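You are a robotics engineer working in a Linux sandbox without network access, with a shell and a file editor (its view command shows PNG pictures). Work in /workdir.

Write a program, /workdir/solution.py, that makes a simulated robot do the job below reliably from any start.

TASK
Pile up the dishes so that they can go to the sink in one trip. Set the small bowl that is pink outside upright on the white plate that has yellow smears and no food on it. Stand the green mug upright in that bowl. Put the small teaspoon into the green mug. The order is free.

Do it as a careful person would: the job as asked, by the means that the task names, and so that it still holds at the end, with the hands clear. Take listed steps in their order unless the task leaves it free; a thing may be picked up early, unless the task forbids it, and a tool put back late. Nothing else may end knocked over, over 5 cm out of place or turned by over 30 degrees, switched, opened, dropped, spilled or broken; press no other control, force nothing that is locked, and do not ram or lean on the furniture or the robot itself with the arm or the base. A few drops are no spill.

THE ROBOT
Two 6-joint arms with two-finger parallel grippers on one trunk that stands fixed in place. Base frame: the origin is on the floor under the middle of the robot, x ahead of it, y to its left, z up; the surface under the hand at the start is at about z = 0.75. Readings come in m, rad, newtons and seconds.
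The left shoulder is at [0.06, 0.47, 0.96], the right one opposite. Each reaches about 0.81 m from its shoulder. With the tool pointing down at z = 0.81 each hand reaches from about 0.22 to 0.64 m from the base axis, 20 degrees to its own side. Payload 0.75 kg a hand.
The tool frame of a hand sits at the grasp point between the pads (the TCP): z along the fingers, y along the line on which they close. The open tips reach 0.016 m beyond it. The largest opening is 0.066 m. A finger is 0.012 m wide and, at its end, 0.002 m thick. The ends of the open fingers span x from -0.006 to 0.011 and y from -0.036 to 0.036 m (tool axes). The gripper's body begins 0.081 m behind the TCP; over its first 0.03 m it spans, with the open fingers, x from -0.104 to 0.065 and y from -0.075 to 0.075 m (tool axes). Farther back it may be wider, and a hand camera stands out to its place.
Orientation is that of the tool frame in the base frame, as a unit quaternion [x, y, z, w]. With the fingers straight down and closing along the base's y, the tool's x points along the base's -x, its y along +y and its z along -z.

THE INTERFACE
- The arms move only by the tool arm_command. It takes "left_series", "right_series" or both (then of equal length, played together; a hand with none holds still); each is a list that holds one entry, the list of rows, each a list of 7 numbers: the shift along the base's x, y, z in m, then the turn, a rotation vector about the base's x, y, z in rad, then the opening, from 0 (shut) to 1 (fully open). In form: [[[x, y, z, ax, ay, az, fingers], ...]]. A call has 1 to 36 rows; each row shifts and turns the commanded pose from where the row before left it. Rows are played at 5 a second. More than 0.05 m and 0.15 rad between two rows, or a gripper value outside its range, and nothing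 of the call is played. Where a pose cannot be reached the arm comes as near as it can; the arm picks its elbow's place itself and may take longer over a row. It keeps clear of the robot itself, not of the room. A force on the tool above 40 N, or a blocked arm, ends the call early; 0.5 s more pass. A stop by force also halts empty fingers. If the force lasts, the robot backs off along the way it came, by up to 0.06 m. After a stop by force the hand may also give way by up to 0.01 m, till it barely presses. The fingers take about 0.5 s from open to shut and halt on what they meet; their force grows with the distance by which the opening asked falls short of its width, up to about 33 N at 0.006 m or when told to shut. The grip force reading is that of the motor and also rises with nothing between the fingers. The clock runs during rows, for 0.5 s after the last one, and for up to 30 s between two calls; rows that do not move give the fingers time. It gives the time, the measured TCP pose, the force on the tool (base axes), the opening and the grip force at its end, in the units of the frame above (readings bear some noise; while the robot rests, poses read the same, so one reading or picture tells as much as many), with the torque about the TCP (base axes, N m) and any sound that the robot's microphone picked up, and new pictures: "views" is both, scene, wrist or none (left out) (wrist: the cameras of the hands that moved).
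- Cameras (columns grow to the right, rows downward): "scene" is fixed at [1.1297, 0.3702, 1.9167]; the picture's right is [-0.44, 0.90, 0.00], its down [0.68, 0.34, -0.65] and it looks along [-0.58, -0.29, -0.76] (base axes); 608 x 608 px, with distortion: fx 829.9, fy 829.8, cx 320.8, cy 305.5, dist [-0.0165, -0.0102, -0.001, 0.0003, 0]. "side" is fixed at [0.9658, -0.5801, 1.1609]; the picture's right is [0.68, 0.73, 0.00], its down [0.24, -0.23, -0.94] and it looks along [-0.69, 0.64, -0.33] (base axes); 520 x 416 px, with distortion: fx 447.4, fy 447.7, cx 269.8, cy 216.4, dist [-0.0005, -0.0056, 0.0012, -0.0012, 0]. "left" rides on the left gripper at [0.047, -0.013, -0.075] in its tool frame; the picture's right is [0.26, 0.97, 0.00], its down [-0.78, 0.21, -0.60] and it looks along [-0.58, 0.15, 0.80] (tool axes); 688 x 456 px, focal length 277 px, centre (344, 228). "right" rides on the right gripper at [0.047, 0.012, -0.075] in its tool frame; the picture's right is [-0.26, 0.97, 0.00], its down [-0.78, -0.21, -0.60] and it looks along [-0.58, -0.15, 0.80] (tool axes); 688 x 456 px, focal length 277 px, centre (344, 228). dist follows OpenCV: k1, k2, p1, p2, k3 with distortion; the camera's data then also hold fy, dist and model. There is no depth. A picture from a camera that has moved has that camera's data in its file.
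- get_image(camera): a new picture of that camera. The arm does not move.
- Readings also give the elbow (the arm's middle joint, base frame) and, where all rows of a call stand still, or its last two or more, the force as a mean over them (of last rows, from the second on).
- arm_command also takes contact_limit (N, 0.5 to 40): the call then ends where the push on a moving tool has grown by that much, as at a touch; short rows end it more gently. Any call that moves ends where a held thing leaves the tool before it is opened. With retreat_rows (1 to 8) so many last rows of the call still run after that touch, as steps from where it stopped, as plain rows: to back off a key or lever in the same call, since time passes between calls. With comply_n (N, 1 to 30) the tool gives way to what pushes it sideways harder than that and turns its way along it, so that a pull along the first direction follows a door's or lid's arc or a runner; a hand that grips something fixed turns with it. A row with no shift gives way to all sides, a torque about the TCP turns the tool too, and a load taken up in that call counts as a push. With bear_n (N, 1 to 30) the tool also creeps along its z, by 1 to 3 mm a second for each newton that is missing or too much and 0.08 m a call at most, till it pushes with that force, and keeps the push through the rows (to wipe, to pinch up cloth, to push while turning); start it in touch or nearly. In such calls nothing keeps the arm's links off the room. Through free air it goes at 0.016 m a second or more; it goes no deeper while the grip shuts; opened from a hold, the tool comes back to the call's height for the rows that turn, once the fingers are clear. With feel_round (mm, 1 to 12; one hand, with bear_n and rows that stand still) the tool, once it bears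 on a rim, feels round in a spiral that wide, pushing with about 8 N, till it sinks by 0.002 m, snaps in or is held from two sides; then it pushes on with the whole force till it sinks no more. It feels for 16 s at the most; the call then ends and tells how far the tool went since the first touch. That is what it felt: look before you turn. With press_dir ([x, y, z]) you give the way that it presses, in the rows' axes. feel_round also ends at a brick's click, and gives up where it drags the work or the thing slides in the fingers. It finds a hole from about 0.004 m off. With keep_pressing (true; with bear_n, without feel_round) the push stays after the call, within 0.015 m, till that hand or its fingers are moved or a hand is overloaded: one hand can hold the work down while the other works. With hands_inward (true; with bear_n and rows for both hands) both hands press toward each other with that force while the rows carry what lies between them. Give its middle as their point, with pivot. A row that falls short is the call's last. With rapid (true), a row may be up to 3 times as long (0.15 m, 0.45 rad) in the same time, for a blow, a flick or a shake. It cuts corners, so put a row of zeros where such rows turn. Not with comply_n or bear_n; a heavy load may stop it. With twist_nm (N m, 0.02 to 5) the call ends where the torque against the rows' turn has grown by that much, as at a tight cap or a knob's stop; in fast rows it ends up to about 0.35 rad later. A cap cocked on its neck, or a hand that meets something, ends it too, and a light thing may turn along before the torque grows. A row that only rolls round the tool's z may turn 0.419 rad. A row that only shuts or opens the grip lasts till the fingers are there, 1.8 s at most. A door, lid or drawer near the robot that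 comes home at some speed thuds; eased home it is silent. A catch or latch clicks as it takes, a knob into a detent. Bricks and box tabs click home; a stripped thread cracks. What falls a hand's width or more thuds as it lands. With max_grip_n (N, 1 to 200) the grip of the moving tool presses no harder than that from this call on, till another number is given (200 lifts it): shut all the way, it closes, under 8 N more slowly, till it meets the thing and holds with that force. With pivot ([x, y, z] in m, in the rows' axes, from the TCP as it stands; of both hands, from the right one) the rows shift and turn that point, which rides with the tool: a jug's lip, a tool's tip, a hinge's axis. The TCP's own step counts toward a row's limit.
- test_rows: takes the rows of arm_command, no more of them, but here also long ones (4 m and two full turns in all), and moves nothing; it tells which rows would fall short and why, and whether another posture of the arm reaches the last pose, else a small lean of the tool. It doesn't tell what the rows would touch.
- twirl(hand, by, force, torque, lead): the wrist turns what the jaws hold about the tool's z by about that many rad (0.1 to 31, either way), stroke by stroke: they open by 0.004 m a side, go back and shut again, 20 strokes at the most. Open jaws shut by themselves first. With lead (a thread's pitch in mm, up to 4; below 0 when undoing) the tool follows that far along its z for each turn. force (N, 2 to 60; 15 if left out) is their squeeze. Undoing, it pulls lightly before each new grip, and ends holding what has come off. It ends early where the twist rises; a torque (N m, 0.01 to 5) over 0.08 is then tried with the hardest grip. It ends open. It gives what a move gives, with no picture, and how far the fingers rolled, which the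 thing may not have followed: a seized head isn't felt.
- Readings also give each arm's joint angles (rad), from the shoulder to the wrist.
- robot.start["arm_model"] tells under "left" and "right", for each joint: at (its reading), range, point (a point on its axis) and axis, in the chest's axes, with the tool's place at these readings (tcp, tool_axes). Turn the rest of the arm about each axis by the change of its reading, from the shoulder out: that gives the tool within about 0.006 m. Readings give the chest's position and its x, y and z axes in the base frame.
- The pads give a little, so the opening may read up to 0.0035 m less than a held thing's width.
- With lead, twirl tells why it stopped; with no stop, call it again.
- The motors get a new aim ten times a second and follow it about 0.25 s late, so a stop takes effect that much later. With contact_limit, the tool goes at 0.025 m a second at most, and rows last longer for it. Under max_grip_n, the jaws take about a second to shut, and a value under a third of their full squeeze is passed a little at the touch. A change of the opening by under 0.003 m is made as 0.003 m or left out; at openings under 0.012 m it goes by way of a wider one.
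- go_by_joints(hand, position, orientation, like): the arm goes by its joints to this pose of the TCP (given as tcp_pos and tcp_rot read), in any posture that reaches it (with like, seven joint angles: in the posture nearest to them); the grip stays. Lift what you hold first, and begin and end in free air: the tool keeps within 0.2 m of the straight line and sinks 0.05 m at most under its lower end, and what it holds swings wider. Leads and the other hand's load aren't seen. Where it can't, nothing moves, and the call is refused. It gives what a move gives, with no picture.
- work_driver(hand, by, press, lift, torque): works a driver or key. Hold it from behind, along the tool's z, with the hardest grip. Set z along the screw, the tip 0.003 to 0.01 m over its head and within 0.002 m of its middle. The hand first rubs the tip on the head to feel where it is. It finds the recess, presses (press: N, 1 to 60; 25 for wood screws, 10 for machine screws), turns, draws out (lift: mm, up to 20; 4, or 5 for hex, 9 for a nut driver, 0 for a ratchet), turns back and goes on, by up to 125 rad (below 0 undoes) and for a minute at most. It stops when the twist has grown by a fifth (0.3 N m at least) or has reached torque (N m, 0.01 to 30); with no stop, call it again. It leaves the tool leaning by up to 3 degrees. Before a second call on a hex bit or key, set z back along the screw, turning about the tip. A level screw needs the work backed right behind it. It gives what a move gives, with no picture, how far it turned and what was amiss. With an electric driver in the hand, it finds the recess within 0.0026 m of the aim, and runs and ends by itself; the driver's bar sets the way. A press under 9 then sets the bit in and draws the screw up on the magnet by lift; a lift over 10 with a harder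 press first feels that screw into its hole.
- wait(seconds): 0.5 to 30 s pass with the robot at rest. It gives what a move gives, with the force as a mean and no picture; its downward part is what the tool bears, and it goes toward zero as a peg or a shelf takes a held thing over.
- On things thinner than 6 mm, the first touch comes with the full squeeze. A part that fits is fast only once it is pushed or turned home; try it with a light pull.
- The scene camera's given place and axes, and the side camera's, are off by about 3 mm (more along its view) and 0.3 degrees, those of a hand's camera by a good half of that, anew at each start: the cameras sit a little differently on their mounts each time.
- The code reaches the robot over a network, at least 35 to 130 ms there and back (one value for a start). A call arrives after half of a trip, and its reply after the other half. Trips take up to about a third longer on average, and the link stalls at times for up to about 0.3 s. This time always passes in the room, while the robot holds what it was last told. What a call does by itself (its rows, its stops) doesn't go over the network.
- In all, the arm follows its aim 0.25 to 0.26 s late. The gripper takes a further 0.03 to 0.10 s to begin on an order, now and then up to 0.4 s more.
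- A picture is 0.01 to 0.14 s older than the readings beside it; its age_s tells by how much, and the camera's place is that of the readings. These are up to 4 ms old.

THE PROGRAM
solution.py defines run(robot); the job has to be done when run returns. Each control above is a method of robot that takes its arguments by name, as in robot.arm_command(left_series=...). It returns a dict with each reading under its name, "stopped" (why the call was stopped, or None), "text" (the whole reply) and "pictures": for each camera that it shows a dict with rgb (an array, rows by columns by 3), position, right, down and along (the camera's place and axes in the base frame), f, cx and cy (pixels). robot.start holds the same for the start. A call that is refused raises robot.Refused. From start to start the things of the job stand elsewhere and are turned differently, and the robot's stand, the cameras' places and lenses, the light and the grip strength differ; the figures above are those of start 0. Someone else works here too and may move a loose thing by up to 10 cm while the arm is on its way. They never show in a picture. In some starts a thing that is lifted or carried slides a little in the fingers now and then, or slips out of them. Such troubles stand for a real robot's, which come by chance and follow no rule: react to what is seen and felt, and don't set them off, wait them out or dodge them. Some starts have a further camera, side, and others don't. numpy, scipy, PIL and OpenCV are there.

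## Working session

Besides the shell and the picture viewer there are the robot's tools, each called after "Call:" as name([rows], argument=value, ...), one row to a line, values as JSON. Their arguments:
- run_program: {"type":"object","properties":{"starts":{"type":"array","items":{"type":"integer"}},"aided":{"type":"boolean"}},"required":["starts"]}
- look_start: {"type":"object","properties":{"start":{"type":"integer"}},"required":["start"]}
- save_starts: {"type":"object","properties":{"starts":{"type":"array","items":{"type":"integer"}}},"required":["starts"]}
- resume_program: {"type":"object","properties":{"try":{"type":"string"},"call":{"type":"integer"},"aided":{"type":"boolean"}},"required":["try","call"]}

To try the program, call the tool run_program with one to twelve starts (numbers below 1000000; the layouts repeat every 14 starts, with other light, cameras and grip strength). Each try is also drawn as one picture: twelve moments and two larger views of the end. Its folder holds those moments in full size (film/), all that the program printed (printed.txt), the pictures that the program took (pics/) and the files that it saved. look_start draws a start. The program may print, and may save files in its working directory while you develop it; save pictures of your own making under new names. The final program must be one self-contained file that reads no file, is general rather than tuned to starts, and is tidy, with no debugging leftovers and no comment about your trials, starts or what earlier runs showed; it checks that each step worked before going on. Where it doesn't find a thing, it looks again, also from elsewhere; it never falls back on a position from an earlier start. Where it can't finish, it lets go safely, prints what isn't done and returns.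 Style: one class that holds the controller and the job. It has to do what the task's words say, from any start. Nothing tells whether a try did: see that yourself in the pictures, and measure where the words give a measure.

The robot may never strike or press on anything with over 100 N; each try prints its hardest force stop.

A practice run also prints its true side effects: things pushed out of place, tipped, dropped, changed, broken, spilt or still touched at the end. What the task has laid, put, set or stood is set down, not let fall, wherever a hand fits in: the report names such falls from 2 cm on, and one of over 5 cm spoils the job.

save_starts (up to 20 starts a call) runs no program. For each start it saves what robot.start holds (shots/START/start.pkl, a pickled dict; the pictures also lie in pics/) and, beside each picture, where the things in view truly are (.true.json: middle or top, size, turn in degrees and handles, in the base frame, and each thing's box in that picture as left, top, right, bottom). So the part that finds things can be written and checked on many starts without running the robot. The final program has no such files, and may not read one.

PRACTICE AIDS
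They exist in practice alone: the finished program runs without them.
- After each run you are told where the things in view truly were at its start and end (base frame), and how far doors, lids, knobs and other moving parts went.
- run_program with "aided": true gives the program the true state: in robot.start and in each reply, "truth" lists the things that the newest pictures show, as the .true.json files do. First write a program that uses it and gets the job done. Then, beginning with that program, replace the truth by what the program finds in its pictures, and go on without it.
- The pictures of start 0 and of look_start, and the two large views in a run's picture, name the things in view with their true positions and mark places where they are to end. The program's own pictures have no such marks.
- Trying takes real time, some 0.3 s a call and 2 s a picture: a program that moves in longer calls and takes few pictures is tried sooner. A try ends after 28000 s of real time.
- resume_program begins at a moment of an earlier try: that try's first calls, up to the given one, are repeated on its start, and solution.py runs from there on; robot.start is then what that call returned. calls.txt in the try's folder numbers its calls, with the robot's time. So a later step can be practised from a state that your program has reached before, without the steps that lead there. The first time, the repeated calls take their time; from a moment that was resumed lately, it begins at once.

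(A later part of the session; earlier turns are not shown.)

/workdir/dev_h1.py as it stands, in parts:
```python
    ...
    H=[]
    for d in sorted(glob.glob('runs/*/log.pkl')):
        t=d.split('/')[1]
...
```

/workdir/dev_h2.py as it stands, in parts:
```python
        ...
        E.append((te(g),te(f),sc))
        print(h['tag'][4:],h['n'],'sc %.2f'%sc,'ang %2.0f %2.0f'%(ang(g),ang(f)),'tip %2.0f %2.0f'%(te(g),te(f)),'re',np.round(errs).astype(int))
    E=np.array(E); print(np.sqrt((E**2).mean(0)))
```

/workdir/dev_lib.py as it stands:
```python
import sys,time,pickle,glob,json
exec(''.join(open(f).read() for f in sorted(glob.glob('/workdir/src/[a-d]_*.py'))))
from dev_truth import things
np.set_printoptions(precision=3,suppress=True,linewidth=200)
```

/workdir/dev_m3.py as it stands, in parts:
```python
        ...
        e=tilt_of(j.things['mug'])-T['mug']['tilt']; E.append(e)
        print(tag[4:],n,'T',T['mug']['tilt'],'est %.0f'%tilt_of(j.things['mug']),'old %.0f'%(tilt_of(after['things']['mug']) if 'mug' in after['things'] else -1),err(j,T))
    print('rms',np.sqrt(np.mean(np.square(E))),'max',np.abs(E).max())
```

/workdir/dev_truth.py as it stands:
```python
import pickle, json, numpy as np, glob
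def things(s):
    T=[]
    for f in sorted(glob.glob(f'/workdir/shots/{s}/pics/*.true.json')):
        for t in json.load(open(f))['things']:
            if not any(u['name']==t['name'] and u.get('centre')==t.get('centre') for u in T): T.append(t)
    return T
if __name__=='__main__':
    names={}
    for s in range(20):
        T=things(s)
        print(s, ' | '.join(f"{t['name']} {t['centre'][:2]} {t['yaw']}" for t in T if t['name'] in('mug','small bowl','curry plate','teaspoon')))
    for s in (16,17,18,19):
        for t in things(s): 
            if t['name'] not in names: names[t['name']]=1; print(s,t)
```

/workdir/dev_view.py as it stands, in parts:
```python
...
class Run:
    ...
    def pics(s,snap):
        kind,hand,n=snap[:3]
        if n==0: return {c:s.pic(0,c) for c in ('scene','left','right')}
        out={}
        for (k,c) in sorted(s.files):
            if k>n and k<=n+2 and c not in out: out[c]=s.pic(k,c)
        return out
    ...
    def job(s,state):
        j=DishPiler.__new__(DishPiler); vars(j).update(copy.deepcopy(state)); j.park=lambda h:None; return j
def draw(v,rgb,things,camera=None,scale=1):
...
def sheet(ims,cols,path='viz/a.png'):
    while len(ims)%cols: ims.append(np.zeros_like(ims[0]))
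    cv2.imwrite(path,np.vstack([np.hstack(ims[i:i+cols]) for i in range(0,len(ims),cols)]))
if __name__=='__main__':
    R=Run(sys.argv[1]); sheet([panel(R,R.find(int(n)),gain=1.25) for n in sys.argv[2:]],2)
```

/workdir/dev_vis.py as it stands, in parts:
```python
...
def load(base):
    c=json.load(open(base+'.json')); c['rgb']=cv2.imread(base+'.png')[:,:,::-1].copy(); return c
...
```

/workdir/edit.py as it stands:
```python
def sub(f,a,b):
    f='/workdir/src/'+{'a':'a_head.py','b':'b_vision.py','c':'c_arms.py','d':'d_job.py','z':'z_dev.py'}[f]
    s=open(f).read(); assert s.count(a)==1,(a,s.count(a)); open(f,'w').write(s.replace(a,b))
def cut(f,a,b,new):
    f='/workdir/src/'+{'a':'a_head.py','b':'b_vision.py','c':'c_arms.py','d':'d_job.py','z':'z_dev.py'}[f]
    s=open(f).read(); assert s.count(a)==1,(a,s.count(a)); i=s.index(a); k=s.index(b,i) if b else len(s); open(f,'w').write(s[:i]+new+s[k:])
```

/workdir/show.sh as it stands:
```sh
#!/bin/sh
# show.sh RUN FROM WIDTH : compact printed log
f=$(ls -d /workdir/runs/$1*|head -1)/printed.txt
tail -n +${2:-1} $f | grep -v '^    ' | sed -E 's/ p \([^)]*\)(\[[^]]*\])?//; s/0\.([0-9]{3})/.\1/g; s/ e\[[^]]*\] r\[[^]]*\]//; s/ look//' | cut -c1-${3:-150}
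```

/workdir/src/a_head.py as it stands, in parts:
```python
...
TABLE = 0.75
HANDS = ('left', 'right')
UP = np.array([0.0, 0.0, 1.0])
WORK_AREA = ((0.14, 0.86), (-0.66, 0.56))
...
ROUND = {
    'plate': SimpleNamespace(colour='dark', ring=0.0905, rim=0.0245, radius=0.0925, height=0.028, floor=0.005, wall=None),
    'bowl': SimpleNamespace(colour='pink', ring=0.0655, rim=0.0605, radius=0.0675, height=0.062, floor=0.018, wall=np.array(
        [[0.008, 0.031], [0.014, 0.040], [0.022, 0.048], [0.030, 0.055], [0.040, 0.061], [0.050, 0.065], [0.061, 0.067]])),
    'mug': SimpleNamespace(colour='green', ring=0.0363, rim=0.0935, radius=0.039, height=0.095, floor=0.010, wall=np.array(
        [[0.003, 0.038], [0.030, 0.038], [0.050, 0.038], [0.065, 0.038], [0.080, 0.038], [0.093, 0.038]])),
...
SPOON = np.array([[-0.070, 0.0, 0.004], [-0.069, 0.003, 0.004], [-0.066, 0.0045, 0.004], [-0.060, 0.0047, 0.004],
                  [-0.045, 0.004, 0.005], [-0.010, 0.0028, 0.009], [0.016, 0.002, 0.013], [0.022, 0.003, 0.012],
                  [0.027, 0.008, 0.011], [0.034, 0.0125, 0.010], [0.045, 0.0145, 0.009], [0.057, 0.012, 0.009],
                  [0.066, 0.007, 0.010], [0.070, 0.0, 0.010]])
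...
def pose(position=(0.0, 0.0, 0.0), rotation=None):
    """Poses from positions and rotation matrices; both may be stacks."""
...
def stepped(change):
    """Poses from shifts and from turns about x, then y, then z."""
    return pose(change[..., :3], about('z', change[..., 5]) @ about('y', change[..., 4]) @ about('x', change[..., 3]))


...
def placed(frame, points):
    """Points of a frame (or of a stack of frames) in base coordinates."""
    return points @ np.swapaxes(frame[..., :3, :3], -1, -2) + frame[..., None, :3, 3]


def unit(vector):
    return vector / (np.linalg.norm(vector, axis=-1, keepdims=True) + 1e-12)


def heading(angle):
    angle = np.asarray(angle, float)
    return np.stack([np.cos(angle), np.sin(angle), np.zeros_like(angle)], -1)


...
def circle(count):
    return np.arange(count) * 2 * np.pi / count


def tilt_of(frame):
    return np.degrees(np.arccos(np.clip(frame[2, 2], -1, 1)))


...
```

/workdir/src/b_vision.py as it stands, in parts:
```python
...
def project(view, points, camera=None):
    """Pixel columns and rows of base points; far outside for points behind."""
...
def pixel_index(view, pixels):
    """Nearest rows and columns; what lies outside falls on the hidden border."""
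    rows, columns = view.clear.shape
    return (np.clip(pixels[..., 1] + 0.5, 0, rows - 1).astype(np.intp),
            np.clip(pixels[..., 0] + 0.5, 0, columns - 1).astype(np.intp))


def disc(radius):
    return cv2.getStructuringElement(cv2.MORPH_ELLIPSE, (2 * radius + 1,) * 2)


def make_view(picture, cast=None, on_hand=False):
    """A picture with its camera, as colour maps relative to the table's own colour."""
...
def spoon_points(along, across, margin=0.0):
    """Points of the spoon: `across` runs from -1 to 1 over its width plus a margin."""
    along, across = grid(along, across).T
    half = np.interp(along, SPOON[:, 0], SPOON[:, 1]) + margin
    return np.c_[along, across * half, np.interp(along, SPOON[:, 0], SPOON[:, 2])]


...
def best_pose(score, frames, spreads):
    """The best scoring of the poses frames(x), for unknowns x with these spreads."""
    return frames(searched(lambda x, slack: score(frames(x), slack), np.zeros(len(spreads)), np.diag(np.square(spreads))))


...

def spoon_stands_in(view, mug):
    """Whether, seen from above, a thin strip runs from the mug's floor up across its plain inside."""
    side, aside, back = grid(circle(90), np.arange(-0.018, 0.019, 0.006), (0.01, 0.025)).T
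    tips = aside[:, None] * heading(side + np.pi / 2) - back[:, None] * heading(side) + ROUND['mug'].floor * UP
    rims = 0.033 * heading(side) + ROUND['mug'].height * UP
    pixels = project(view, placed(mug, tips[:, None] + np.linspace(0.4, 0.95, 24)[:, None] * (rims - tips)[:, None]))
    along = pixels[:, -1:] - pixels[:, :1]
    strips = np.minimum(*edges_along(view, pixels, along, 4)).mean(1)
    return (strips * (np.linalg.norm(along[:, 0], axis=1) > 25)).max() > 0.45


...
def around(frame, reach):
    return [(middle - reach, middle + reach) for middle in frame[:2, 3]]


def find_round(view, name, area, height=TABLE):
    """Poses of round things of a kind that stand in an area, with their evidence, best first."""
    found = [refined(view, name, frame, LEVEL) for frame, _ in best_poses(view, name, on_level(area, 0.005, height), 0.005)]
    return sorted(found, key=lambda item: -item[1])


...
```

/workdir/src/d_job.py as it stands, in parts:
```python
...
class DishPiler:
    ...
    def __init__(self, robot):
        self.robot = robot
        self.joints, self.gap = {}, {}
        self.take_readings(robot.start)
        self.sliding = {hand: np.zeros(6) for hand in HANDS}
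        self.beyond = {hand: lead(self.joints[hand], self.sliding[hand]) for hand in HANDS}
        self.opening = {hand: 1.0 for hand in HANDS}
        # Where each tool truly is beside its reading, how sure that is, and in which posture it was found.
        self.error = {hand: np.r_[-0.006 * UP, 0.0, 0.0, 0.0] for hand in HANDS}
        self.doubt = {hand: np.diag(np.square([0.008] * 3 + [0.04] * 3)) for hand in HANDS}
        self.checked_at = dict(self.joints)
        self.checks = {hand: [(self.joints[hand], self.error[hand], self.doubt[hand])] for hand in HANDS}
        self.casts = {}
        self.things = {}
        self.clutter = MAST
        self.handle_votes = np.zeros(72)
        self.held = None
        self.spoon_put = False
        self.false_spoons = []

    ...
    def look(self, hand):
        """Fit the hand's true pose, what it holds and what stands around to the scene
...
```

```bash
cd /workdir; python - <<'E'
from dev_lib import *
T=json.load(open(glob.glob('shots/0/pics/*scene*.true.json')[0])); T=T.get('things') if isinstance(T,dict) else T
for t in T:
    if 0.7<t['centre'][2]<1.0: print(t['name'],t['centre'],t['size'])
ROUND['glass']=SimpleNamespace(colour='dark',ring=0.034,rim=0.1,radius=0.036,height=0.1,wall=None)
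for s in range(0,28):
    st=pickle.load(open(f'shots/{s}/start.pkl','rb')); v=make_view(st['pictures']['scene'])
    TT={}
    for f in glob.glob(f'shots/{s}/pics/*.true.json'):
        T=json.load(open(f)); T=T.get('things') if isinstance(T,dict) else T
        for t in T: TT.setdefault(t['name'],t)
    t=TT.get('tumbler')
    if not t: print(s,'none'); continue
    f=pose((*t['centre'][:2],TABLE)); r=find_round(v,'cup',around(f,0.08))
    print(s,t['centre'][:2],'px',project(v,f[None,:3,3]+0.1*UP)[0].round(),[(np.round(1000*(a-f)[:2,3]).tolist(),round(float(b),2)) for a,b in r[:1]])
E
```

```text
small bowl [0.427, 0.224, 0.781] [0.135, 0.133, 0.062]
curry plate [0.292, -0.047, 0.764] [0.185, 0.185, 0.028]
mug [0.492, 0.008, 0.797] [0.116, 0.078, 0.095]
teaspoon [0.644, -0.107, 0.757] [0.14, 0.029, 0.014]
toothpick holder [0.279, -0.261, 0.764] [0.029, 0.029, 0.062]
holder cap [0.254, -0.284, 0.764] [0.029, 0.029, 0.011]
tumbler [0.53, 0.395, 0.796] [0.08, 0.078, 0.092]
bread crumb [0.61, 0.25, 0.752] [0.008, 0.006, 0.004]
0 [0.53, 0.395] px [527. 516.] [([3.0, 4.0], 0.7)]
1 [0.53, 0.295] px [405. 567.] [([-3.0, 6.0], 0.7)]
2 [0.48, 0.295] px [559. 350.] [([8.0, 2.0], 0.7)]
3 [0.53, 0.345] px [534. 256.] [([13.0, 4.0], 0.68)]
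4 none
5 [0.53, 0.345] px [298. 578.] [([-0.0, -3.0], 0.56)]
6 none
7 [0.53, 0.345] px [551. 269.] [([1.0, -1.0], 0.62)]
8 [0.53, 0.245] px [409. 551.] [([2.0, 8.0], 0.7)]
9 [0.53, 0.295] px [556. 351.] [([2.0, -9.0], 0.7)]
10 [0.53, 0.145] px [578. 369.] [([-6.0, -3.0], 0.7)]
11 [0.53, 0.395] px [339. 618.] [([6.0, 2.0], 0.24)]
12 [0.53, 0.345] px [563. 249.] [([-4.0, 19.0], 0.7)]
13 [0.53, 0.345] px [511. 278.] [([0.0, -8.0], 0.64)]
14 [0.53, 0.395] px [498. 554.] [([-3.0, -1.0], 0.7)]
15 [0.53, 0.295] px [520. 246.] [([-1.0, 2.0], 0.55)]
16 [0.48, 0.295] px [565. 274.] [([5.0, -6.0], 0.63)]
17 [0.53, 0.345] px [531. 280.] [([-12.0, 4.0], 0.69)]
18 [0.53, 0.395] px [652. 517.] [([-4.0, 0.0], 0.07)]
19 [0.53, 0.345] px [542. 529.] [([-6.0, 1.0], 0.7)]
20 [0.53, 0.445] px [549. 250.] [([-1.0, -2.0], 0.62)]
21 none
22 [0.53, 0.245] px [549. 429.] [([4.0, -7.0], 0.7)]
23 [0.53, 0.295] px [585. 390.] [([4.0, -9.0], 0.6)]
24 [0.53, 0.145] px [660. 339.] []
25 none
26 [0.53, 0.345] px [565. 226.] [([-5.0, 8.0], 0.64)]
27 [0.53, 0.345] px [480. 191.] [([2.0, 0.0], 0.7)]
```

```bash
cd /workdir; cat > dev_c1.py <<'E'
from dev_lib import *
for s in range(0,int(sys.argv[1])):
    st=pickle.load(open(f'shots/{s}/start.pkl','rb')); v=make_view(st['pictures']['scene'])
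    TT={}
    for f in glob.glob(f'shots/{s}/pics/*.true.json'):
        T=json.load(open(f)); T=T.get('things') if isinstance(T,dict) else T
        for t in T: TT[t['name'],round(t['centre'][0],2)]=t
    def inview(p,r=0.045): return v.clear[pixel_index(v,project(v,p+r*heading(circle(8))+0.09*UP))].all()
    out=[]; t0=time.time()
    for h in HANDS:
        w=make_view(st['pictures'][h],on_hand=True)
        for f,sc in find_round(w,'cup',WORK_AREA):
            if sc>0.3 and not inview(f[:3,3]):
                k=min(TT,key=lambda k:np.hypot(*(TT[k]['centre'][:2]-f[:2,3])))
                out.append('%s:%s %d %.2f'%(h[0],k[0][:6],1000*np.hypot(*(TT[k]['centre'][:2]-f[:2,3])),sc))
    miss=[k[0][:6]+str(np.round(t['centre'][:2],2)) for k,t in TT.items() if k[0] in('tumbler','mug') and not inview(np.r_[t['centre'][:2],TABLE])]
    print(s,miss,out)
print(time.time()-t0)
E
python dev_c1.py 36
```

```text
0 [] ['l:bread  147 0.70', 'l:bread  195 0.52', 'l:bread  250 0.47', 'l:bread  208 0.40', 'l:bread  188 0.32']
1 ['tumble[0.53 0.3 ]', 'mug[0.66 0.28]'] ['l:bread  161 0.34', 'l:mug 41 0.33']
2 ['mug[0.62 0.28]'] ['l:mug 12 0.70']
3 [] ['l:tumble 127 0.62', 'l:bread  176 0.38', 'l:bread  216 0.37', 'l:bread  175 0.32']
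4 [] ['l:mug 260 0.70', 'l:mug 254 0.48', 'l:mug 221 0.43', 'l:small  210 0.32', 'r:mug 261 0.47', 'r:teaspo 244 0.46', 'r:teaspo 180 0.46', 'r:teaspo 216 0.36', 'r:mug 250 0.31']
5 ['tumble[0.53 0.34]'] ['l:tumble 142 0.70', 'l:tumble 336 0.50', 'l:teaspo 305 0.44', 'r:teaspo 149 0.42']
6 [] ['l:mug 239 0.50', 'l:teaspo 220 0.38', 'l:mug 195 0.35', 'r:teaspo 196 0.48', 'r:teaspo 186 0.42', 'r:teaspo 232 0.39', 'r:mug 212 0.37', 'r:mug 158 0.31']
7 ['mug[0.66 0.32]'] ['l:mug 40 0.63', 'l:mug 180 0.32', 'r:teaspo 170 0.44', 'r:teaspo 236 0.43', 'r:mug 286 0.33']
8 ['mug[0.66 0.22]'] ['l:mug 26 0.70', 'l:bread  190 0.46']
9 ['mug[0.66 0.28]'] ['l:mug 16 0.70', 'l:mug 220 0.60']
10 [] ['l:tumble 103 0.55', 'l:tumble 352 0.32', 'r:teaspo 270 0.47', 'r:teaspo 318 0.46', 'r:teaspo 266 0.43', 'r:teaspo 256 0.32']
11 ['tumble[0.53 0.4 ]'] ['l:bread  130 0.67', 'l:mug 192 0.46', 'l:mug 215 0.43', 'l:mug 158 0.42', 'l:bread  187 0.33']
12 ['mug[0.66 0.32]'] ['l:mug 32 0.70', 'l:mug 228 0.57', 'l:mug 224 0.39', 'r:teaspo 235 0.30']
13 ['mug[0.66 0.32]'] ['l:mug 20 0.70', 'l:mug 199 0.48']
14 [] ['l:bread  142 0.70', 'l:bread  243 0.51', 'l:bread  194 0.46', 'l:bread  206 0.45', 'l:bread  243 0.41', 'r:bread  86 0.64']
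15 ['mug[0.66 0.28]'] ['l:bread  143 0.36', 'r:mug 201 0.33', 'r:teaspo 426 0.33']
16 ['mug[0.62 0.28]'] ['l:mug 15 0.70', 'l:mug 197 0.57', 'l:mug 218 0.37', 'l:mug 179 0.34']
17 ['mug[0.66 0.32]'] ['l:mug 9 0.70', 'l:mug 189 0.52', 'l:bread  191 0.44']
18 ['tumble[0.53 0.4 ]'] ['l:tumble 122 0.70', 'l:tumble 15 0.67', 'l:bread  180 0.52', 'l:bread  146 0.41', 'r:teaspo 181 0.44', 'r:teaspo 244 0.43', 'r:teaspo 255 0.31']
19 ['mug[0.66 0.32]'] ['l:mug 26 0.70', 'l:mug 217 0.61', 'l:bread  178 0.48']
20 [] ['l:tumble 140 0.70', 'l:mug 237 0.49', 'l:mug 209 0.34', 'r:chicke 39 0.42', 'r:chicke 48 0.42']
21 [] ['l:mug 189 0.70', 'l:mug 276 0.46', 'l:mug 273 0.41', 'r:teaspo 317 0.47', 'r:teaspo 263 0.45', 'r:teaspo 206 0.44', 'r:teaspo 178 0.41', 'r:mug 296 0.40', 'r:mug 301 0.34']
22 [] []
23 ['tumble[0.53 0.3 ]', 'mug[0.66 0.28]'] ['l:mug 17 0.70', 'l:tumble 8 0.68', 'l:mug 220 0.63', 'l:mug 195 0.48']
24 ['tumble[0.53 0.14]'] ['l:tumble 106 0.61', 'l:tumble 26 0.44', 'l:bread  106 0.43', 'l:bread  32 0.40', 'l:tumble 360 0.38', 'l:bread  145 0.31', 'r:jug li 227 0.48', 'r:teaspo 297 0.45', 'r:jug li 280 0.42', 'r:jug li 289 0.37', 'r:jug li 249 0.32']
25 [] ['l:mug 293 0.68', 'l:mug 207 0.43', 'l:small  298 0.31', 'r:teaspo 176 0.46', 'r:teaspo 254 0.43', 'r:teaspo 229 0.41', 'r:teaspo 193 0.36', 'r:teaspo 217 0.35']
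26 [] ['l:tumble 176 0.64', 'l:teaspo 321 0.40', 'l:teaspo 307 0.30', 'r:tumble 147 0.49', 'r:teaspo 231 0.45']
27 ['mug[0.66 0.32]'] ['l:mug 199 0.38', 'l:mug 197 0.30', 'r:mug 29 0.45', 'r:mug 201 0.42', 'r:mug 202 0.42', 'r:mug 217 0.32']
28 ['tumble[0.53 0.4 ]'] ['l:tumble 160 0.70', 'l:tumble 334 0.51', 'l:tumble 354 0.46', 'l:tumble 17 0.45', 'r:tumble 145 0.45']
29 [] ['l:mug 313 0.53', 'r:teaspo 138 0.46', 'r:mug 211 0.44', 'r:mug 209 0.34', 'r:teaspo 119 0.31']
30 ['mug[0.62 0.28]'] ['l:mug 13 0.70', 'l:bread  180 0.55', 'l:mug 198 0.53', 'l:bread  230 0.33']
31 [] ['l:tumble 129 0.70', 'l:tumble 314 0.50']
32 ['tumble[0.53 0.4 ]', 'mug[0.66 0.38]'] ['l:mug 25 0.69', 'l:bread  169 0.46', 'l:bread  115 0.37', 'l:bread  179 0.36', 'l:bread  123 0.35', 'r:teaspo 238 0.41', 'r:teaspo 190 0.37']
33 [] ['l:tumble 148 0.70', 'l:tumble 357 0.51', 'l:teaspo 295 0.46', 'r:tumble 139 0.47', 'r:teaspo 202 0.45', 'r:teaspo 243 0.31']
34 ['mug[0.66 0.15]', 'tumble[0.53 0.44]', 'mug[0.66 0.42]'] ['l:mug 14 0.70', 'l:tumble 3 0.47', 'l:mug 214 0.31', 'r:teaspo 231 0.39', 'r:teaspo 161 0.36', 'r:teaspo 195 0.33']
35 ['mug[0.66 0.32]'] ['l:mug 40 0.67', 'l:mug 176 0.56', 'l:mug 156 0.37', 'l:mug 215 0.35', 'r:mug 11 0.52', 'r:teaspo 238 0.49', 'r:teaspo 200 0.36', 'r:mug 243 0.34', 'r:teaspo 177 0.32', 'r:mug 230 0.30']
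0.29942750930786133
```

```bash
cd /workdir; cat > dev_v1.py <<'E'
from dev_view import *
# vantage looks: the look that directly follows a survey with open fingers above the stack
def vant(minrun):
    for d in sorted(glob.glob('runs/*/log.pkl')):
        tag=d.split('/')[1]
        if int(tag[:3])<minrun: continue
        R=Run(tag); last=None
        for a,sn in zip(R.looks,R.looks[1:]):
            kind,hand,n,before,after,T=sn
            if kind!='look' or a[0]!='survey' or after['gap'][hand]<0.06 or 'mug' not in after['things']: continue
            if np.hypot(*np.subtract(T['mug']['centre'],T['bowl']['centre'])[:2])>0.04: continue
            inside=np.hypot(*np.subtract(T['mug']['centre'],T['spoon']['centre'])[:2])<0.06 and T['spoon']['tilt']>50 and a[4].get('spoon_put',True) or (T['spoon']['centre'][2]>0.8 and T['spoon']['tilt']>50)
            key=(inside,T['mug']['centre'])
            if key==last: continue
            last=key; yield tag,R,sn,bool(inside)
def relook(R,sn):
    kind,hand,n,before,after,T=sn
    j=R.job(before); P=R.pics(sn)
    class Rob:
        def get_image(s,camera): return {'pictures':{camera:P[camera]}}
    j.robot=Rob(); return j,j.look(hand),P
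if __name__=='__main__':
    ims=[]
    for tag,R,sn,inside in vant(int(sys.argv[1])):
        j,seen,P=relook(R,sn); ok=spoon_stands_in(seen.wrist,j.things['mug']); T=sn[5]
        print(tag[4:],sn[2],'inside',inside,'seen',ok,'T',T['mug']['tilt'],'est %.0f'%tilt_of(j.things['mug']),''.join(sorted(x[0] for x in seen.in_wrist)),'<<<' if ok!=inside else '')
        if ok!=inside or (inside and len(ims)<7):
            im=draw(seen.wrist,P[sn[1]]['rgb'],{'mug':j.things['mug']}); c=project(seen.wrist,placed(j.things['mug'],0.08*UP[None]))[0]
            im=cv2.getRectSubPix(im,(260,260),tuple(map(float,c))); cv2.putText(im,'%s %d %d'%(tag[9:],inside,ok),(4,18),0,0.6,(0,255,255),2); ims.append(im)
    sheet(ims,5)
E
python dev_v1.py 12
```

```text
start1 64 inside False seen False T 5 est 3 bmp 
start1 121 inside True seen True T 5 est 6 bmp 
start2 102 inside False seen False T 4 est 1 bmp 
start2 147 inside True seen True T 5 est 1 bmp 
start4 118 inside False seen False T 3 est 3 bmp 
start4 158 inside True seen True T 3 est 4 bmp 
start6 150 inside False seen False T 3 est 3 bmp 
start6 189 inside True seen True T 3 est 1 bmp 
start7 71 inside False seen False T 4 est 1 bmp 
start7 219 inside True seen True T 9 est 6 bmp 
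start8 129 inside False seen False T 5 est 4 bmp 
start8 208 inside False seen False T 3 est 8 bmp 
start8 272 inside False seen False T 2 est 7 bmp 
start8 330 inside True seen True T 6 est 17 bmp 
start28 238 inside False seen False T 1 est 5  
start28 284 inside True seen False T 2 est 5 bmp <<<
start30 140 inside False seen False T 4 est 3 bmp 
start30 184 inside True seen True T 4 est 2 bmp 
start31 326 inside False seen False T 2 est 2  
start31 365 inside True seen True T 0 est 2 bmp 
start31 401 inside True seen True T 5 est 3 bmp 
start32 108 inside False seen False T 1 est 2 bmp 
start32 149 inside True seen True T 1 est 3 bmp 
start33 245 inside False seen False T 4 est 5 bmp 
start33 334 inside True seen True T 4 est 7 bmp 
start35 67 inside False seen False T 3 est 4 bmp 
start35 132 inside True seen True T 19 est 19 bmp 
start38 76 inside False seen False T 6 est 2 bmp 
start38 114 inside True seen True T 6 est 1 bmp 
start39 107 inside False seen False T 4 est 4 bmp 
start39 147 inside True seen True T 4 est 0 bmp 
start40 85 inside False seen False T 10 est 5 bmp 
start40 124 inside True seen True T 10 est 7 bmp 
start41 134 inside False seen False T 5 est 2 bmp 
start41 171 inside True seen True T 5 est 4 bmp 
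```

View /workdir/viz/a.png

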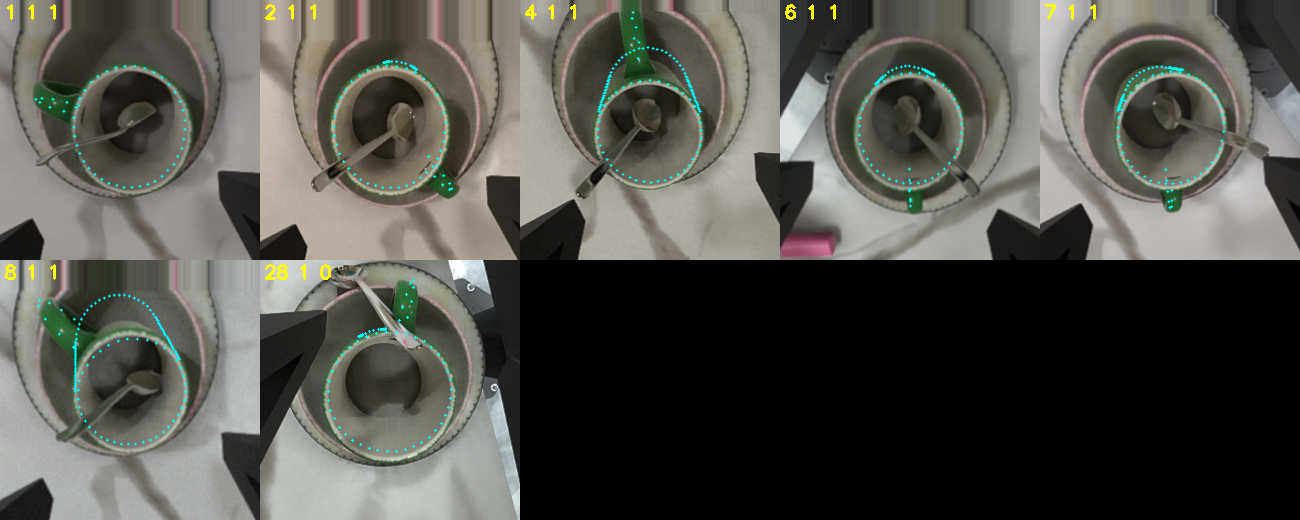

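```bash
cd /workdir; ./show.sh 013_start28 1 130 | awk '$1>=236 && $1<=286 || /PLAN spoon/' | head -30; python - <<'E'
from dev_view import *
for d in sorted(glob.glob('runs/*/log.pkl')):
    tag=d.split('/')[1]
    if int(tag[:3])<12: continue
    R=Run(tag); last=None
    for s in R.looks:
        h=s[4]['held']
        if h and h.name=='spoon':
            key=np.round(h.origin[:3,3],4).tolist()
            hold=np.linalg.inv(h.pose); tip=placed(hold,0.016*UP[None])[0]
            if key!=last: print('\n',tag[4:],s[2],'along %.3f roll %3.0f yaw %3.0f pitch %3.0f'%(tip[0],np.degrees(np.arcsin(hold[2,1])),np.degrees(np.arcsin(hold[0,1])),np.degrees(np.arcsin(hold[0,2]))),end=' '); last=key
            print('g%.1f T%d'%(s[4]['gap'][h.hand]*1000,s[5]['spoon']['tilt']),end=' ')
E
```

```text
PLAN spoon right 7.26 relay elbow 1.08 tilt 29 29
237 317s SURVEY m (.285 -.061 .768 t6)[-13 -9 -4 T1] b (.289 -.054 .755 t0)[-2 -2 -0 T0] s (.479 -.186 .750 t0)[-0 2 0 T13]
PLAN spoon right 0.84 direct elbow 0.99 tilt 9 63
240 323s r S:bmp W: g.0658 s (.479 -.186 .750 t0)[-0 2 0 T13]
242 329s sight z.859 s (.474 -.189 .754 t1)[-5 -1 4 T13]
244 331s sight z.797 s (.473 -.190 .751 t2)[-6 -2 1 T13]
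256 land [16.8 14.4 14.2 10.3  8.7  4.  -0.7 -5.1 -5.6 -5.7 -5.7]
257 343s sight z.767 s (.472 -.191 .750 t2)[-7 -3 -0 T13]
261 348s r S:bmp W: g.0065 s* (.473 -.193 .768 t2)[-7 -4 -3 T11]
262 SLIDE spoon [6. 9. 6.] g.0018 T100 z.991
265 356s r S:bmp W: g.0018 s* (.273 -.048 .991 t72)[4 1 4 T100]
269 359s r S:bmp W: g.0018 s* (.272 -.045 .950 t72)[6 2 4 T100]
270 SLIDE spoon [ -6.   2. -21.] g.0018 T93 z.880
273 364s r S:mp W: g.0018 s* (.271 -.047 .862 t72)[-5 15 -14 T92]
279 land [10.8 10.4  9.2  9.2  9.6  9.6]
283 382s SURVEY m (.286 -.055 .771 t9)[-13 -8 0 T2] b (.293 -.047 .755 t0)[-2 -1 -0 T0] s (.218 -.562 .750 t0)[-73 -460 -78 T59]
286 388s l S:bmp W:bmp g.0660 s (.218 -.562 .750 t0)[-73 -460 -78 T59]

 start1 99 along -0.038 roll   1 yaw  -0 pitch   9 g1.8 T90 g1.8 T97 g1.8 T97 g1.8 T97 
 start2 81 along 0.003 roll   0 yaw   2 pitch -28 g4.1 T31 g4.1 T32 g4.1 T30 
 start2 125 along -0.036 roll  -1 yaw  -1 pitch   9 g7.1 T6 g7.1 T73 g7.1 T72 g7.1 T72 
 start4 95 along 0.000 roll  10 yaw  -1 pitch  -9 g4.8 T12 g4.8 T10 g4.8 T10 
 start4 136 along -0.026 roll  -0 yaw   1 pitch   9 g6.5 T14 g6.5 T73 g6.5 T73 g6.5 T74 
 start6 131 along 0.002 roll -11 yaw  -0 pitch -28 g4.0 T21 g4.0 T22 g4.0 T22 
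 start6 167 along -0.026 roll  -1 yaw  -2 pitch  18 g7.0 T12 g7.0 T71 g7.0 T72 g7.0 T72 
 start7 196 along -0.027 roll  11 yaw  -0 pitch   9 g6.7 T7 g6.7 T73 g6.7 T73 g6.7 T73 
 start8 109 along 0.004 roll -10 yaw   1 pitch -10 g1.3 T106 g1.3 T106 g1.3 T106 
 start8 165 along -0.032 roll  -0 yaw   1 pitch   9 g5.8 T175 g5.8 T104 g5.8 T104 g5.8 T105 g5.0 T106 g5.0 T172 g5.0 T172 
 start8 229 along -0.023 roll  -0 yaw  -5 pitch  10 g5.5 T173 g5.5 T104 g5.5 T104 g5.5 T104 g5.4 T110 g5.4 T176 g5.4 T176 
 start8 308 along -0.033 roll  -1 yaw  -1 pitch   9 g5.8 T176 g5.8 T105 g5.8 T104 g5.8 T105 
 start28 81 along 0.042 roll -10 yaw  -0 pitch -28 g4.2 T52 g4.2 T53 g4.2 T52 
 start28 259 along -0.033 roll  -0 yaw  -0 pitch  10 g6.5 T11 g1.8 T100 g1.8 T100 g1.8 T92 
 start30 85 along -0.002 roll  10 yaw  -0 pitch -26 g4.7 T11 g4.7 T8 g4.7 T7 
 start30 160 along -0.035 roll  -0 yaw  -0 pitch  10 g6.8 T12 g6.8 T73 g6.8 T73 g6.8 T72 
 start31 306 along -0.008 roll   0 yaw  -0 pitch -30 g5.1 T1 g5.1 T4 g5.1 T2 
 start31 343 along -0.032 roll  -0 yaw  -0 pitch   0 g6.7 T7 g6.7 T73 g6.7 T72 g6.7 T72 
 start32 89 along -0.037 roll  10 yaw  -0 pitch -18 g6.2 T0 g6.2 T0 g6.2 T0 
 start32 126 along -0.034 roll -10 yaw   0 pitch  -0 g7.0 T6 g7.0 T73 g7.0 T74 g7.0 T75 
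 start33 284 along -0.030 roll  10 yaw   0 pitch  17 g6.9 T4 
 start33 312 along -0.031 roll  10 yaw   0 pitch  12 g6.6 T12 g6.6 T72 g6.6 T73 g6.6 T74 
 start35 105 along -0.028 roll  10 yaw  -0 pitch  24 g7.3 T20 g7.3 T96 g7.3 T96 g7.3 T87 
 start38 92 along -0.035 roll  -0 yaw  -0 pitch  21 g7.2 T0 g7.2 T72 g7.2 T73 g7.2 T73 
 start39 124 along -0.036 roll  -0 yaw  -0 pitch   9 g7.4 T5 g7.1 T80 g7.1 T80 g7.1 T80 
 start40 102 along -0.024 roll  10 yaw  -0 pitch  38 g6.7 T9 g6.7 T73 g6.7 T73 g6.7 T73 
 start41 91 along -0.036 roll   0 yaw  -0 pitch -27 g6.5 T5 
 start41 116 along -0.038 roll   0 yaw  -0 pitch -28 g6.5 T4 g6.5 T8 g6.5 T8 
 start41 150 along -0.034 roll  -0 yaw  -0 pitch  11 g6.9 T11 g6.9 T74 g6.9 T74 g6.9 T74 
```

```bash
cd /workdir; python - <<'E'
from edit import *
sub('b','def spoon_stands_in(','''def spoon_contrast(view, change, frames):
    """How well the spoon at these poses stands out as a narrow strip in a map of what has changed (up to 1)."""
    along = np.arange(-0.068, 0.0681, 0.004)
    pixels = project(view, placed(frames, spoon_points(along, (0, 1))))
    middle, side = pixels[..., ::2, :], pixels[..., 1::2, :]
    normal = unit(middle[..., -1:, :] - middle[..., :1, :]) @ np.array([[0.0, 1.0], [-1.0, 0.0]])
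    scale = view.fx / np.linalg.norm(frames[..., None, :3, 3] - view.camera[:3, 3], axis=-1)
    head = np.interp(along, (0.02, 0.035), (0, 1))
    half = np.maximum(np.abs(((side - middle) * normal).sum(-1)), (0.001 + 0.004 * head) * scale) + 2.5
    on, left, right = (np.abs(map_coordinates(change, np.moveaxis(middle + way * half[..., None] * normal, -1, 0)[::-1], order=1))
                       for way in (0, -1, 1))
    return np.average(np.clip((on - np.maximum(left, right)) / 0.12, -0.3, 1), -1, 1 + head)


def spoon_in_hand(view, backdrop, tool, guess, rolled):
    """The pose of the held spoon, from what differs from an earlier picture of the same camera.
    It is taken to have swung in the fingers only where that shows clearly."""
    change = view.maps['dark'] - backdrop.maps['dark']
    along = (placed(tool, 0.012 * UP[None])[0] - guess[:3, 3]) @ guess[:3, 0]
    pinch = pose((along, 0.0, np.interp(along, SPOON[:, 0], SPOON[:, 2])))

    def fit(swing):
        frame = best_pose(lambda frames, _: 0.5 * spoon_contrast(view, change, frames),
                          lambda x: guess @ pinch @ stepped(x) @ np.linalg.inv(pinch),
                          (0.005, 0.004, 0.004, 1.0, swing, swing) if rolled else (0.005, 0.004, 0.004, 0.15, swing, 0.03))
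        return frame, spoon_contrast(view, change, frame)

    (kept, kept_score), (swung, swung_score) = fit(0.04), fit(0.25)
    if swung_score > max(kept_score + 0.15, 0.35):
        return swung
    return kept if kept_score > 0.35 else guess


def spoon_stands_in(''')
E
cat > dev_h3.py <<'E'
from dev_h1 import *
E=[]
for h in H:
    g=h['tool']@h['inh']
    if h['gap']<0.0007: continue
    v=make_view(h['P']['scene'],h['casts']['scene']); b=make_view(h['bg'],h['casts']['scene'])
    f=spoon_in_hand(v,b,h['tool'],g,h['gap']<0.0035); T=h['truth']; sc=spoon_contrast(v,v.maps['dark']-b.maps['dark'],f)
    ax=unit(np.subtract(T['centre'],T['handles'][0])); ang=lambda f:np.degrees(np.arccos(np.clip(ax@f[:3,0],-1,1)))
    tt=np.array(T['centre'])+0.07*ax+h['shift']; te=lambda f:np.linalg.norm((placed(f,np.array([[.07,0,.007]]))[0]-tt)[:2])*1000
    ce=lambda f:np.linalg.norm((placed(f,np.array([[0,0,.007]]))[0]-T['centre']-h['shift']))*1000
    st=0 if g[2,0]>-0.5 else 1 if g[2,3]>0.9 else 2
    E.append((st,te(g),te(f),ce(g),ce(f),ang(g),ang(f)))
    if max(te(g),te(f))>14 or max(ang(g),ang(f))>12: print(h['tag'][4:],h['n'],st,'g%.1f'%(h['gap']*1000),'sc %.2f'%sc,'ang %2.0f %2.0f'%(ang(g),ang(f)),'tip %2.0f %2.0f'%(te(g),te(f)))
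E=np.array(E)
for st in range(3): print(st,np.sqrt((E[E[:,0]==st,1:]**2).mean(0)).round(1),np.median(E[E[:,0]==st,1:],0).round(1))
E
python dev_h3.py
```

```text
start1 101 0 g1.8 sc 0.63 ang 12 10 tip 26 18
start1 106 1 g1.8 sc 0.80 ang  6  3 tip 19 12
start1 109 1 g1.8 sc 0.92 ang  5  2 tip 14  3
start1 112 2 g1.8 sc 0.54 ang  6 44 tip 13 69
start2 91 0 g4.1 sc 0.54 ang  4  5 tip  9 15
start4 97 0 g4.8 sc 0.96 ang  0 42 tip 12 33
start4 138 0 g6.5 sc 0.56 ang  4 25 tip  5 14
start4 143 1 g6.5 sc 1.00 ang  7 30 tip  6 42
start4 149 2 g6.5 sc 0.91 ang  4 33 tip  4 43
start6 133 0 g4.0 sc 0.59 ang  1 39 tip 10 13
start6 137 0 g4.0 sc 0.66 ang  5 59 tip  5 38
start6 169 0 g7.0 sc 0.71 ang  3 27 tip  9 19
start6 179 2 g7.0 sc 0.41 ang  1  4 tip  5 20
start7 198 0 g6.7 sc 0.91 ang  2 31 tip 13 10
start8 111 0 g1.3 sc 0.60 ang  4 48 tip  6 42
start8 119 0 g1.3 sc 0.48 ang  6 33 tip 10 17
start8 167 0 g5.8 sc 0.52 ang  6  9 tip 20 14
start8 171 1 g5.8 sc 0.55 ang  4  3 tip  7 15
start8 175 1 g5.8 sc 0.54 ang  5  0 tip  7 18
start8 231 0 g5.5 sc 0.72 ang  4  4 tip 19  9
start8 252 2 g5.4 sc 0.37 ang  7  7 tip 15 28
start8 257 0 g5.4 sc 0.47 ang  5  6 tip 21 19
start8 260 0 g5.4 sc 0.44 ang  5  6 tip 22 19
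start8 310 0 g5.8 sc 0.65 ang  3  4 tip 21 24
start8 318 1 g5.8 sc 0.49 ang  4  1 tip  6 15
start28 83 0 g4.2 sc 0.45 ang 13 14 tip 13 12
start28 87 0 g4.2 sc 0.54 ang 15 10 tip 13 10
start28 90 0 g4.2 sc 0.50 ang 12  9 tip 11  5
start28 261 0 g6.5 sc 0.95 ang  3 28 tip  4 15
start28 265 1 g1.8 sc 0.82 ang 10  7 tip 19 12
start28 269 1 g1.8 sc 0.90 ang 13 10 tip 25 19
start28 273 2 g1.8 sc 0.80 ang 55 23 tip 65 33
start30 92 0 g4.7 sc 1.00 ang  3 44 tip  6 24
start30 95 0 g4.7 sc 0.97 ang  2 47 tip  6 23
start30 162 0 g6.8 sc 0.37 ang  3  2 tip  7 16
start30 174 2 g6.8 sc 0.97 ang  2 14 tip  9 27
start31 308 0 g5.1 sc 0.93 ang  2 36 tip  3 25
start31 356 2 g6.7 sc 0.63 ang  4 31 tip 12 70
start35 112 1 g7.3 sc 0.04 ang 23 23 tip 41 41
start35 118 1 g7.3 sc -0.03 ang 22 22 tip 40 40
start35 122 2 g7.3 sc -0.16 ang 14 14 tip 24 24
start39 131 1 g7.1 sc 0.79 ang  7  0 tip 15 12
start39 135 1 g7.1 sc 0.83 ang 10  3 tip 17 11
start39 138 2 g7.1 sc -0.03 ang 10 10 tip 16 16
start41 93 0 g6.5 sc 0.50 ang  3 30 tip  4 17
start41 118 0 g6.5 sc 0.52 ang  4 30 tip  6 18
start41 162 2 g6.9 sc 1.00 ang  0 27 tip  1 45
0 [11.2 15.3 11.6 13.3  5.1 20.6] [9.  9.4 9.5 8.9 3.3 5. ]
1 [13.4 14.5 10.9 12.5  7.1  8.1] [6.6 6.  6.8 5.  3.6 2.7]
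2 [17.7 29.8 13.2 18.7 13.3 17.3] [ 8.3 13.4  8.7 13.6  3.3  5.5]
```

```bash
cd /workdir; python - <<'E'
from edit import *
cut('b','def spoon_contrast(','def spoon_stands_in(','''def spoon_contrast(view, change, frames, slack=0):
    """How much of a spoon's length stands out at these poses as a narrow strip in a map of change (up to 1)."""
    along = np.arange(-0.068, 0.0681, 0.004)
    head = np.interp(along, (0.02, 0.035), (0, 1))
    pixels = project(view, placed(frames, spoon_points(along, (0, 1))))
    middle, side = pixels[..., ::2, :], pixels[..., 1::2, :]
    span = middle[..., -1:, :] - middle[..., :1, :]
    normal = unit(span) @ np.array([[0.0, 1.0], [-1.0, 0.0]])
    scale = view.fx / np.linalg.norm(frames[..., None, :3, 3] - view.camera[:3, 3], axis=-1)
    half = np.maximum(np.abs(((side - middle) * normal).sum(-1)), (0.001 + 0.004 * head) * scale) + 2.5 + slack

    def at(picture, way):
        return map_coordinates(picture, np.moveaxis(middle + way * half[..., None] * normal, -1, 0)[::-1], order=1)

    strip = at(cv2.dilate(change, disc(slack)), 0) - np.maximum(at(change, -1), at(change, 1))
    length = np.linalg.norm(span, axis=-1) / (scale * np.ptp(along))
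    return np.average(length * (np.clip(strip / 0.12, 0, 1) - 0.2), -1, 1 + head)


def spoon_in_hand(view, backdrop, tool, guess, rolled):
    """The pose of the held spoon, from what differs from an earlier picture of the same camera.
    It is taken to have swung in the fingers only where that shows clearly."""
    change = np.abs(view.maps['dark'] - backdrop.maps['dark'])
    along = (placed(tool, 0.012 * UP[None])[0] - guess[:3, 3]) @ guess[:3, 0]
    pinch = pose((along, 0.0, np.interp(along, SPOON[:, 0], SPOON[:, 2])))

    def fit(swing):
        spreads = (0.005, 0.004, 0.004, 1.0 if rolled else 0.15, swing, 0.07 if rolled else 0.03)
        frame = best_pose(lambda frames, slack: spoon_contrast(view, change, frames, (slack - 1) // 2),
                          lambda x: guess @ pinch @ stepped(x) @ np.linalg.inv(pinch), spreads)
        return frame, spoon_contrast(view, change, frame)

    (kept, kept_score), (swung, swung_score) = fit(0.04), fit(0.25)
    if swung_score > max(kept_score + 0.1, 0.2):
        return swung
    return kept if kept_score > 0.2 else guess


''')
E
sed -i "s/sc=spoon_contrast(v,v.maps\['dark'\]-b.maps\['dark'\],f)/sc=spoon_contrast(v,np.abs(v.maps['dark']-b.maps['dark']),f)/; s/if max(te(g)/if st and max(te(g)/; s/max(ang(g),ang(f))>12/st and max(ang(g),ang(f))>12/" dev_h3.py; python dev_h3.py
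```

```text
start1 106 1 g1.8 sc 0.58 ang  6  3 tip 19 12
start1 109 1 g1.8 sc 0.62 ang  5  4 tip 14  3
start1 112 2 g1.8 sc 0.22 ang  6 69 tip 13 54
start8 171 1 g5.8 sc 0.36 ang  4  3 tip  7 14
start8 175 1 g5.8 sc 0.32 ang  5  1 tip  7 15
start8 252 2 g5.4 sc 0.33 ang  7 57 tip 15 51
start28 265 1 g1.8 sc 0.56 ang 10  6 tip 19 11
start28 269 1 g1.8 sc 0.59 ang 13 11 tip 25 16
start28 273 2 g1.8 sc 0.20 ang 55 13 tip 65 38
start31 356 2 g6.7 sc 0.34 ang  4 29 tip 12 67
start33 325 2 g6.6 sc 0.20 ang  3 53 tip  8 88
start35 112 1 g7.3 sc 0.21 ang 23 20 tip 41 29
start35 118 1 g7.3 sc -0.09 ang 22 22 tip 40 40
start35 122 2 g7.3 sc 0.20 ang 14 14 tip 24 23
start38 105 2 g7.2 sc 0.39 ang  2 67 tip  4 76
start39 131 1 g7.1 sc 0.56 ang  7  2 tip 15  8
start39 135 1 g7.1 sc 0.57 ang 10  4 tip 17  8
start39 138 2 g7.1 sc -0.09 ang 10 10 tip 16 16
0 [11.2 12.1 11.6 11.5  5.1 10.9] [9.  7.9 9.5 8.1 3.3 3.9]
1 [13.4 11.1 10.9 11.3  7.1  6.3] [6.6 6.5 6.8 5.2 3.6 3.2]
2 [17.7 36.2 13.2 22.2 13.3 29. ] [ 8.3  9.   8.7 17.6  3.3  4.2]
```

```bash
cd /workdir; cat > dev_h4.py <<'E'
from dev_h1 import *
ims=[]
for h in H:
    if f"{h['tag'][9:]}:{h['n']}" not in sys.argv[1:]: continue
    g=h['tool']@h['inh']; v=make_view(h['P']['scene'],h['casts']['scene']); b=make_view(h['bg'],h['casts']['scene'])
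    f=spoon_in_hand(v,b,h['tool'],g,h['gap']<0.0035); d=np.abs(v.maps['dark']-b.maps['dark'])
    D=np.dstack([np.clip(d*700,0,255).astype(np.uint8)]*3); D=cv2.resize(D,None,fx=3,fy=3,interpolation=cv2.INTER_CUBIC)
    for fr,col in ((g,(0,0,255)),(f,(255,255,0))):
        for u in project(v,placed(fr,spoon_points(np.arange(-.07,.0701,.01),(0,)))): cv2.circle(D,tuple(int(k) for k in (u+0.5)*3),2,col,-1)
    c=project(v,g[None,:3,3])[0]*3; ims.append(cv2.getRectSubPix(D,(330,420),tuple(map(float,c))))
sheet(ims,4)
E
python dev_h4.py 35:112 35:118 28:269 28:273
```

```text
(no output)
```

View /workdir/viz/a.png

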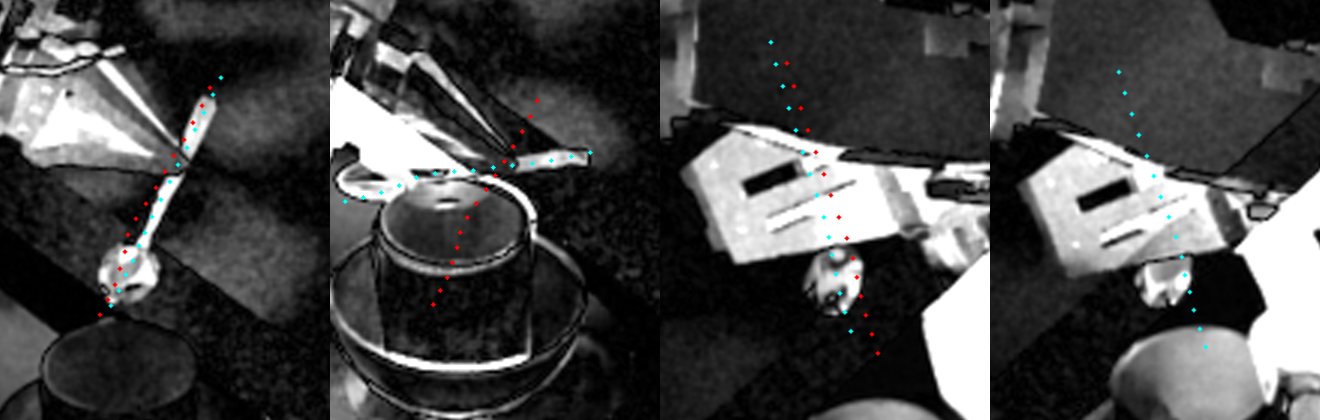

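```bash
cd /workdir; ls runs/013_start33 | head; grep -n -B1 -A1 "left the tool" runs/010_start8/printed.txt runs/011_start9/printed.txt runs/011_start11/printed.txt | cut -c1-210 | head -30; cat dev_plan.py
```

```text
calls.txt
film
film.png
log.pkl
pics
printed.txt
solution.py
runs/010_start8/printed.txt-14-48 68s look r S:bmp W:m e[0, 14, -5] r[-1.3, 0.8, 1.8] g0.0420 m (0.664 -0.080 0.750 t0)[2 7 -1 T0]
runs/010_start8/printed.txt:15:51 STOPPED stopped in row 4 (right hand): the held thing left the tool; the commanded pose is now the measured one
runs/010_start8/printed.txt:16:Trouble: the right arm was stopped: stopped in row 4 (right hand): the held thing left the tool; the commanded pose is now the measured one
runs/010_start8/printed.txt-17-57 86s SURVEY m (0.653 -0.061 0.750 t0)[1 6 0 T0] b (0.340 -0.212 0.755 t0)[1 7 -0 T0] p (0.342 -0.216 0.750 t0)[2 8 -0 T0] s (0.621 -0.360 0.750 t0)[-0 6 0 T0]
--
runs/011_start9/printed.txt-7-(50, 0.005, 0.0) r e1.01 off[1, 8, 6] g42.3 z0 dz-49 T0 | shut g4.8 z1 dz-50 T1 | up g3.6 z23 dz-54 T3 | moved g3.6 z33 dz-53 T2
runs/011_start9/printed.txt:8:198 STOPPED stopped in row 5 (right hand): the held thing left the tool; the commanded pose is now the measured one
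runs/011_start9/printed.txt:9:(60, 0.006, 0.004) r e1.01 off[-3, -1, 2] g41.7 z0 dz-44 T0 | shut g9.4 z3 dz-40 T3 | up g6.1 z21 dz-44 T9 | the right arm was stopped: stopped in row 5 (right hand): the held thin
runs/011_start9/printed.txt-10-(60, 0.001, 0.0) l e1.28 off[0, 0, 1] g42.0 z0 dz-48 T0 | shut g7.0 z2 dz-46 T4 | up g5.6 z21 dz-52 T9 | moved g5.6 z33 dz-51 T9
--
runs/011_start11/printed.txt-8-(60, 0.006, 0.004) l e1.03 off[-1, -1, 4] g42.5 z1 dz-45 T1 | shut g9.4 z3 dz-43 T6 | up g7.6 z24 dz-48 T7 | moved g7.6 z30 dz-48 T8
runs/011_start11/printed.txt:9:192 STOPPED stopped in row 2 (left hand): the held thing left the tool; the commanded pose is now the measured one
runs/011_start11/printed.txt:10:(60, 0.001, 0.0) l e1.06 off[-3, 3, -2] g42.5 z0 dz-45 T0 | shut g5.8 z1 dz-44 T1 | up g4.7 z23 dz-47 T2 | moved g5.0 z31 dz-47 T3 | the left arm was stopped: stopped in row 2 (l
runs/011_start11/printed.txt-11-                                                                                                                                                                                  
from dev_lib import *
class R: pass
print(forward('right',PARKED))
for s in map(int,sys.argv[1:]):
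    r=R(); r.start=pickle.load(open(f'shots/{s}/start.pkl','rb'))
    r.get_image=lambda camera: r.start
    j=DishPiler(r); j.park=lambda h:None; t0=time.time(); j.survey(); t1=time.time()
    for h in HANDS: seen=j.look(h); 0 and print(s,h,seen.in_wrist,j.error[h][:3]*1000,np.degrees(j.error[h][3:]))
    t2=time.time(); print('  clutter',j.clutter[1:,:3].round(2).tolist())
    for n in ('bowl','mug','spoon'):
        for k in range(3):
            try: p=j.plan(n)
            except RuntimeError as e: print('  ',e); break
            a=j.things[n]@p.hold; b=p.goal@p.hold
            print('  ',n,p.hand,'%.2f'%p.cost,'direct' if p.direct else 'RELAY %s'%p.goal[:2,3],'tilt %.0f %.0f'%(180-tilt_of(a),180-tilt_of(b)),j.solve(p.hand,a).round(1),j.solve(p.hand,b).round(1))
            j.things[n]=p.goal
            if p.direct: break
    print('  times %.1f %.1f %.1f'%(t1-t0,t2-t1,time.time()-t2))
import resource; print('MB',resource.getrusage(0).ru_maxrss//1024)
```

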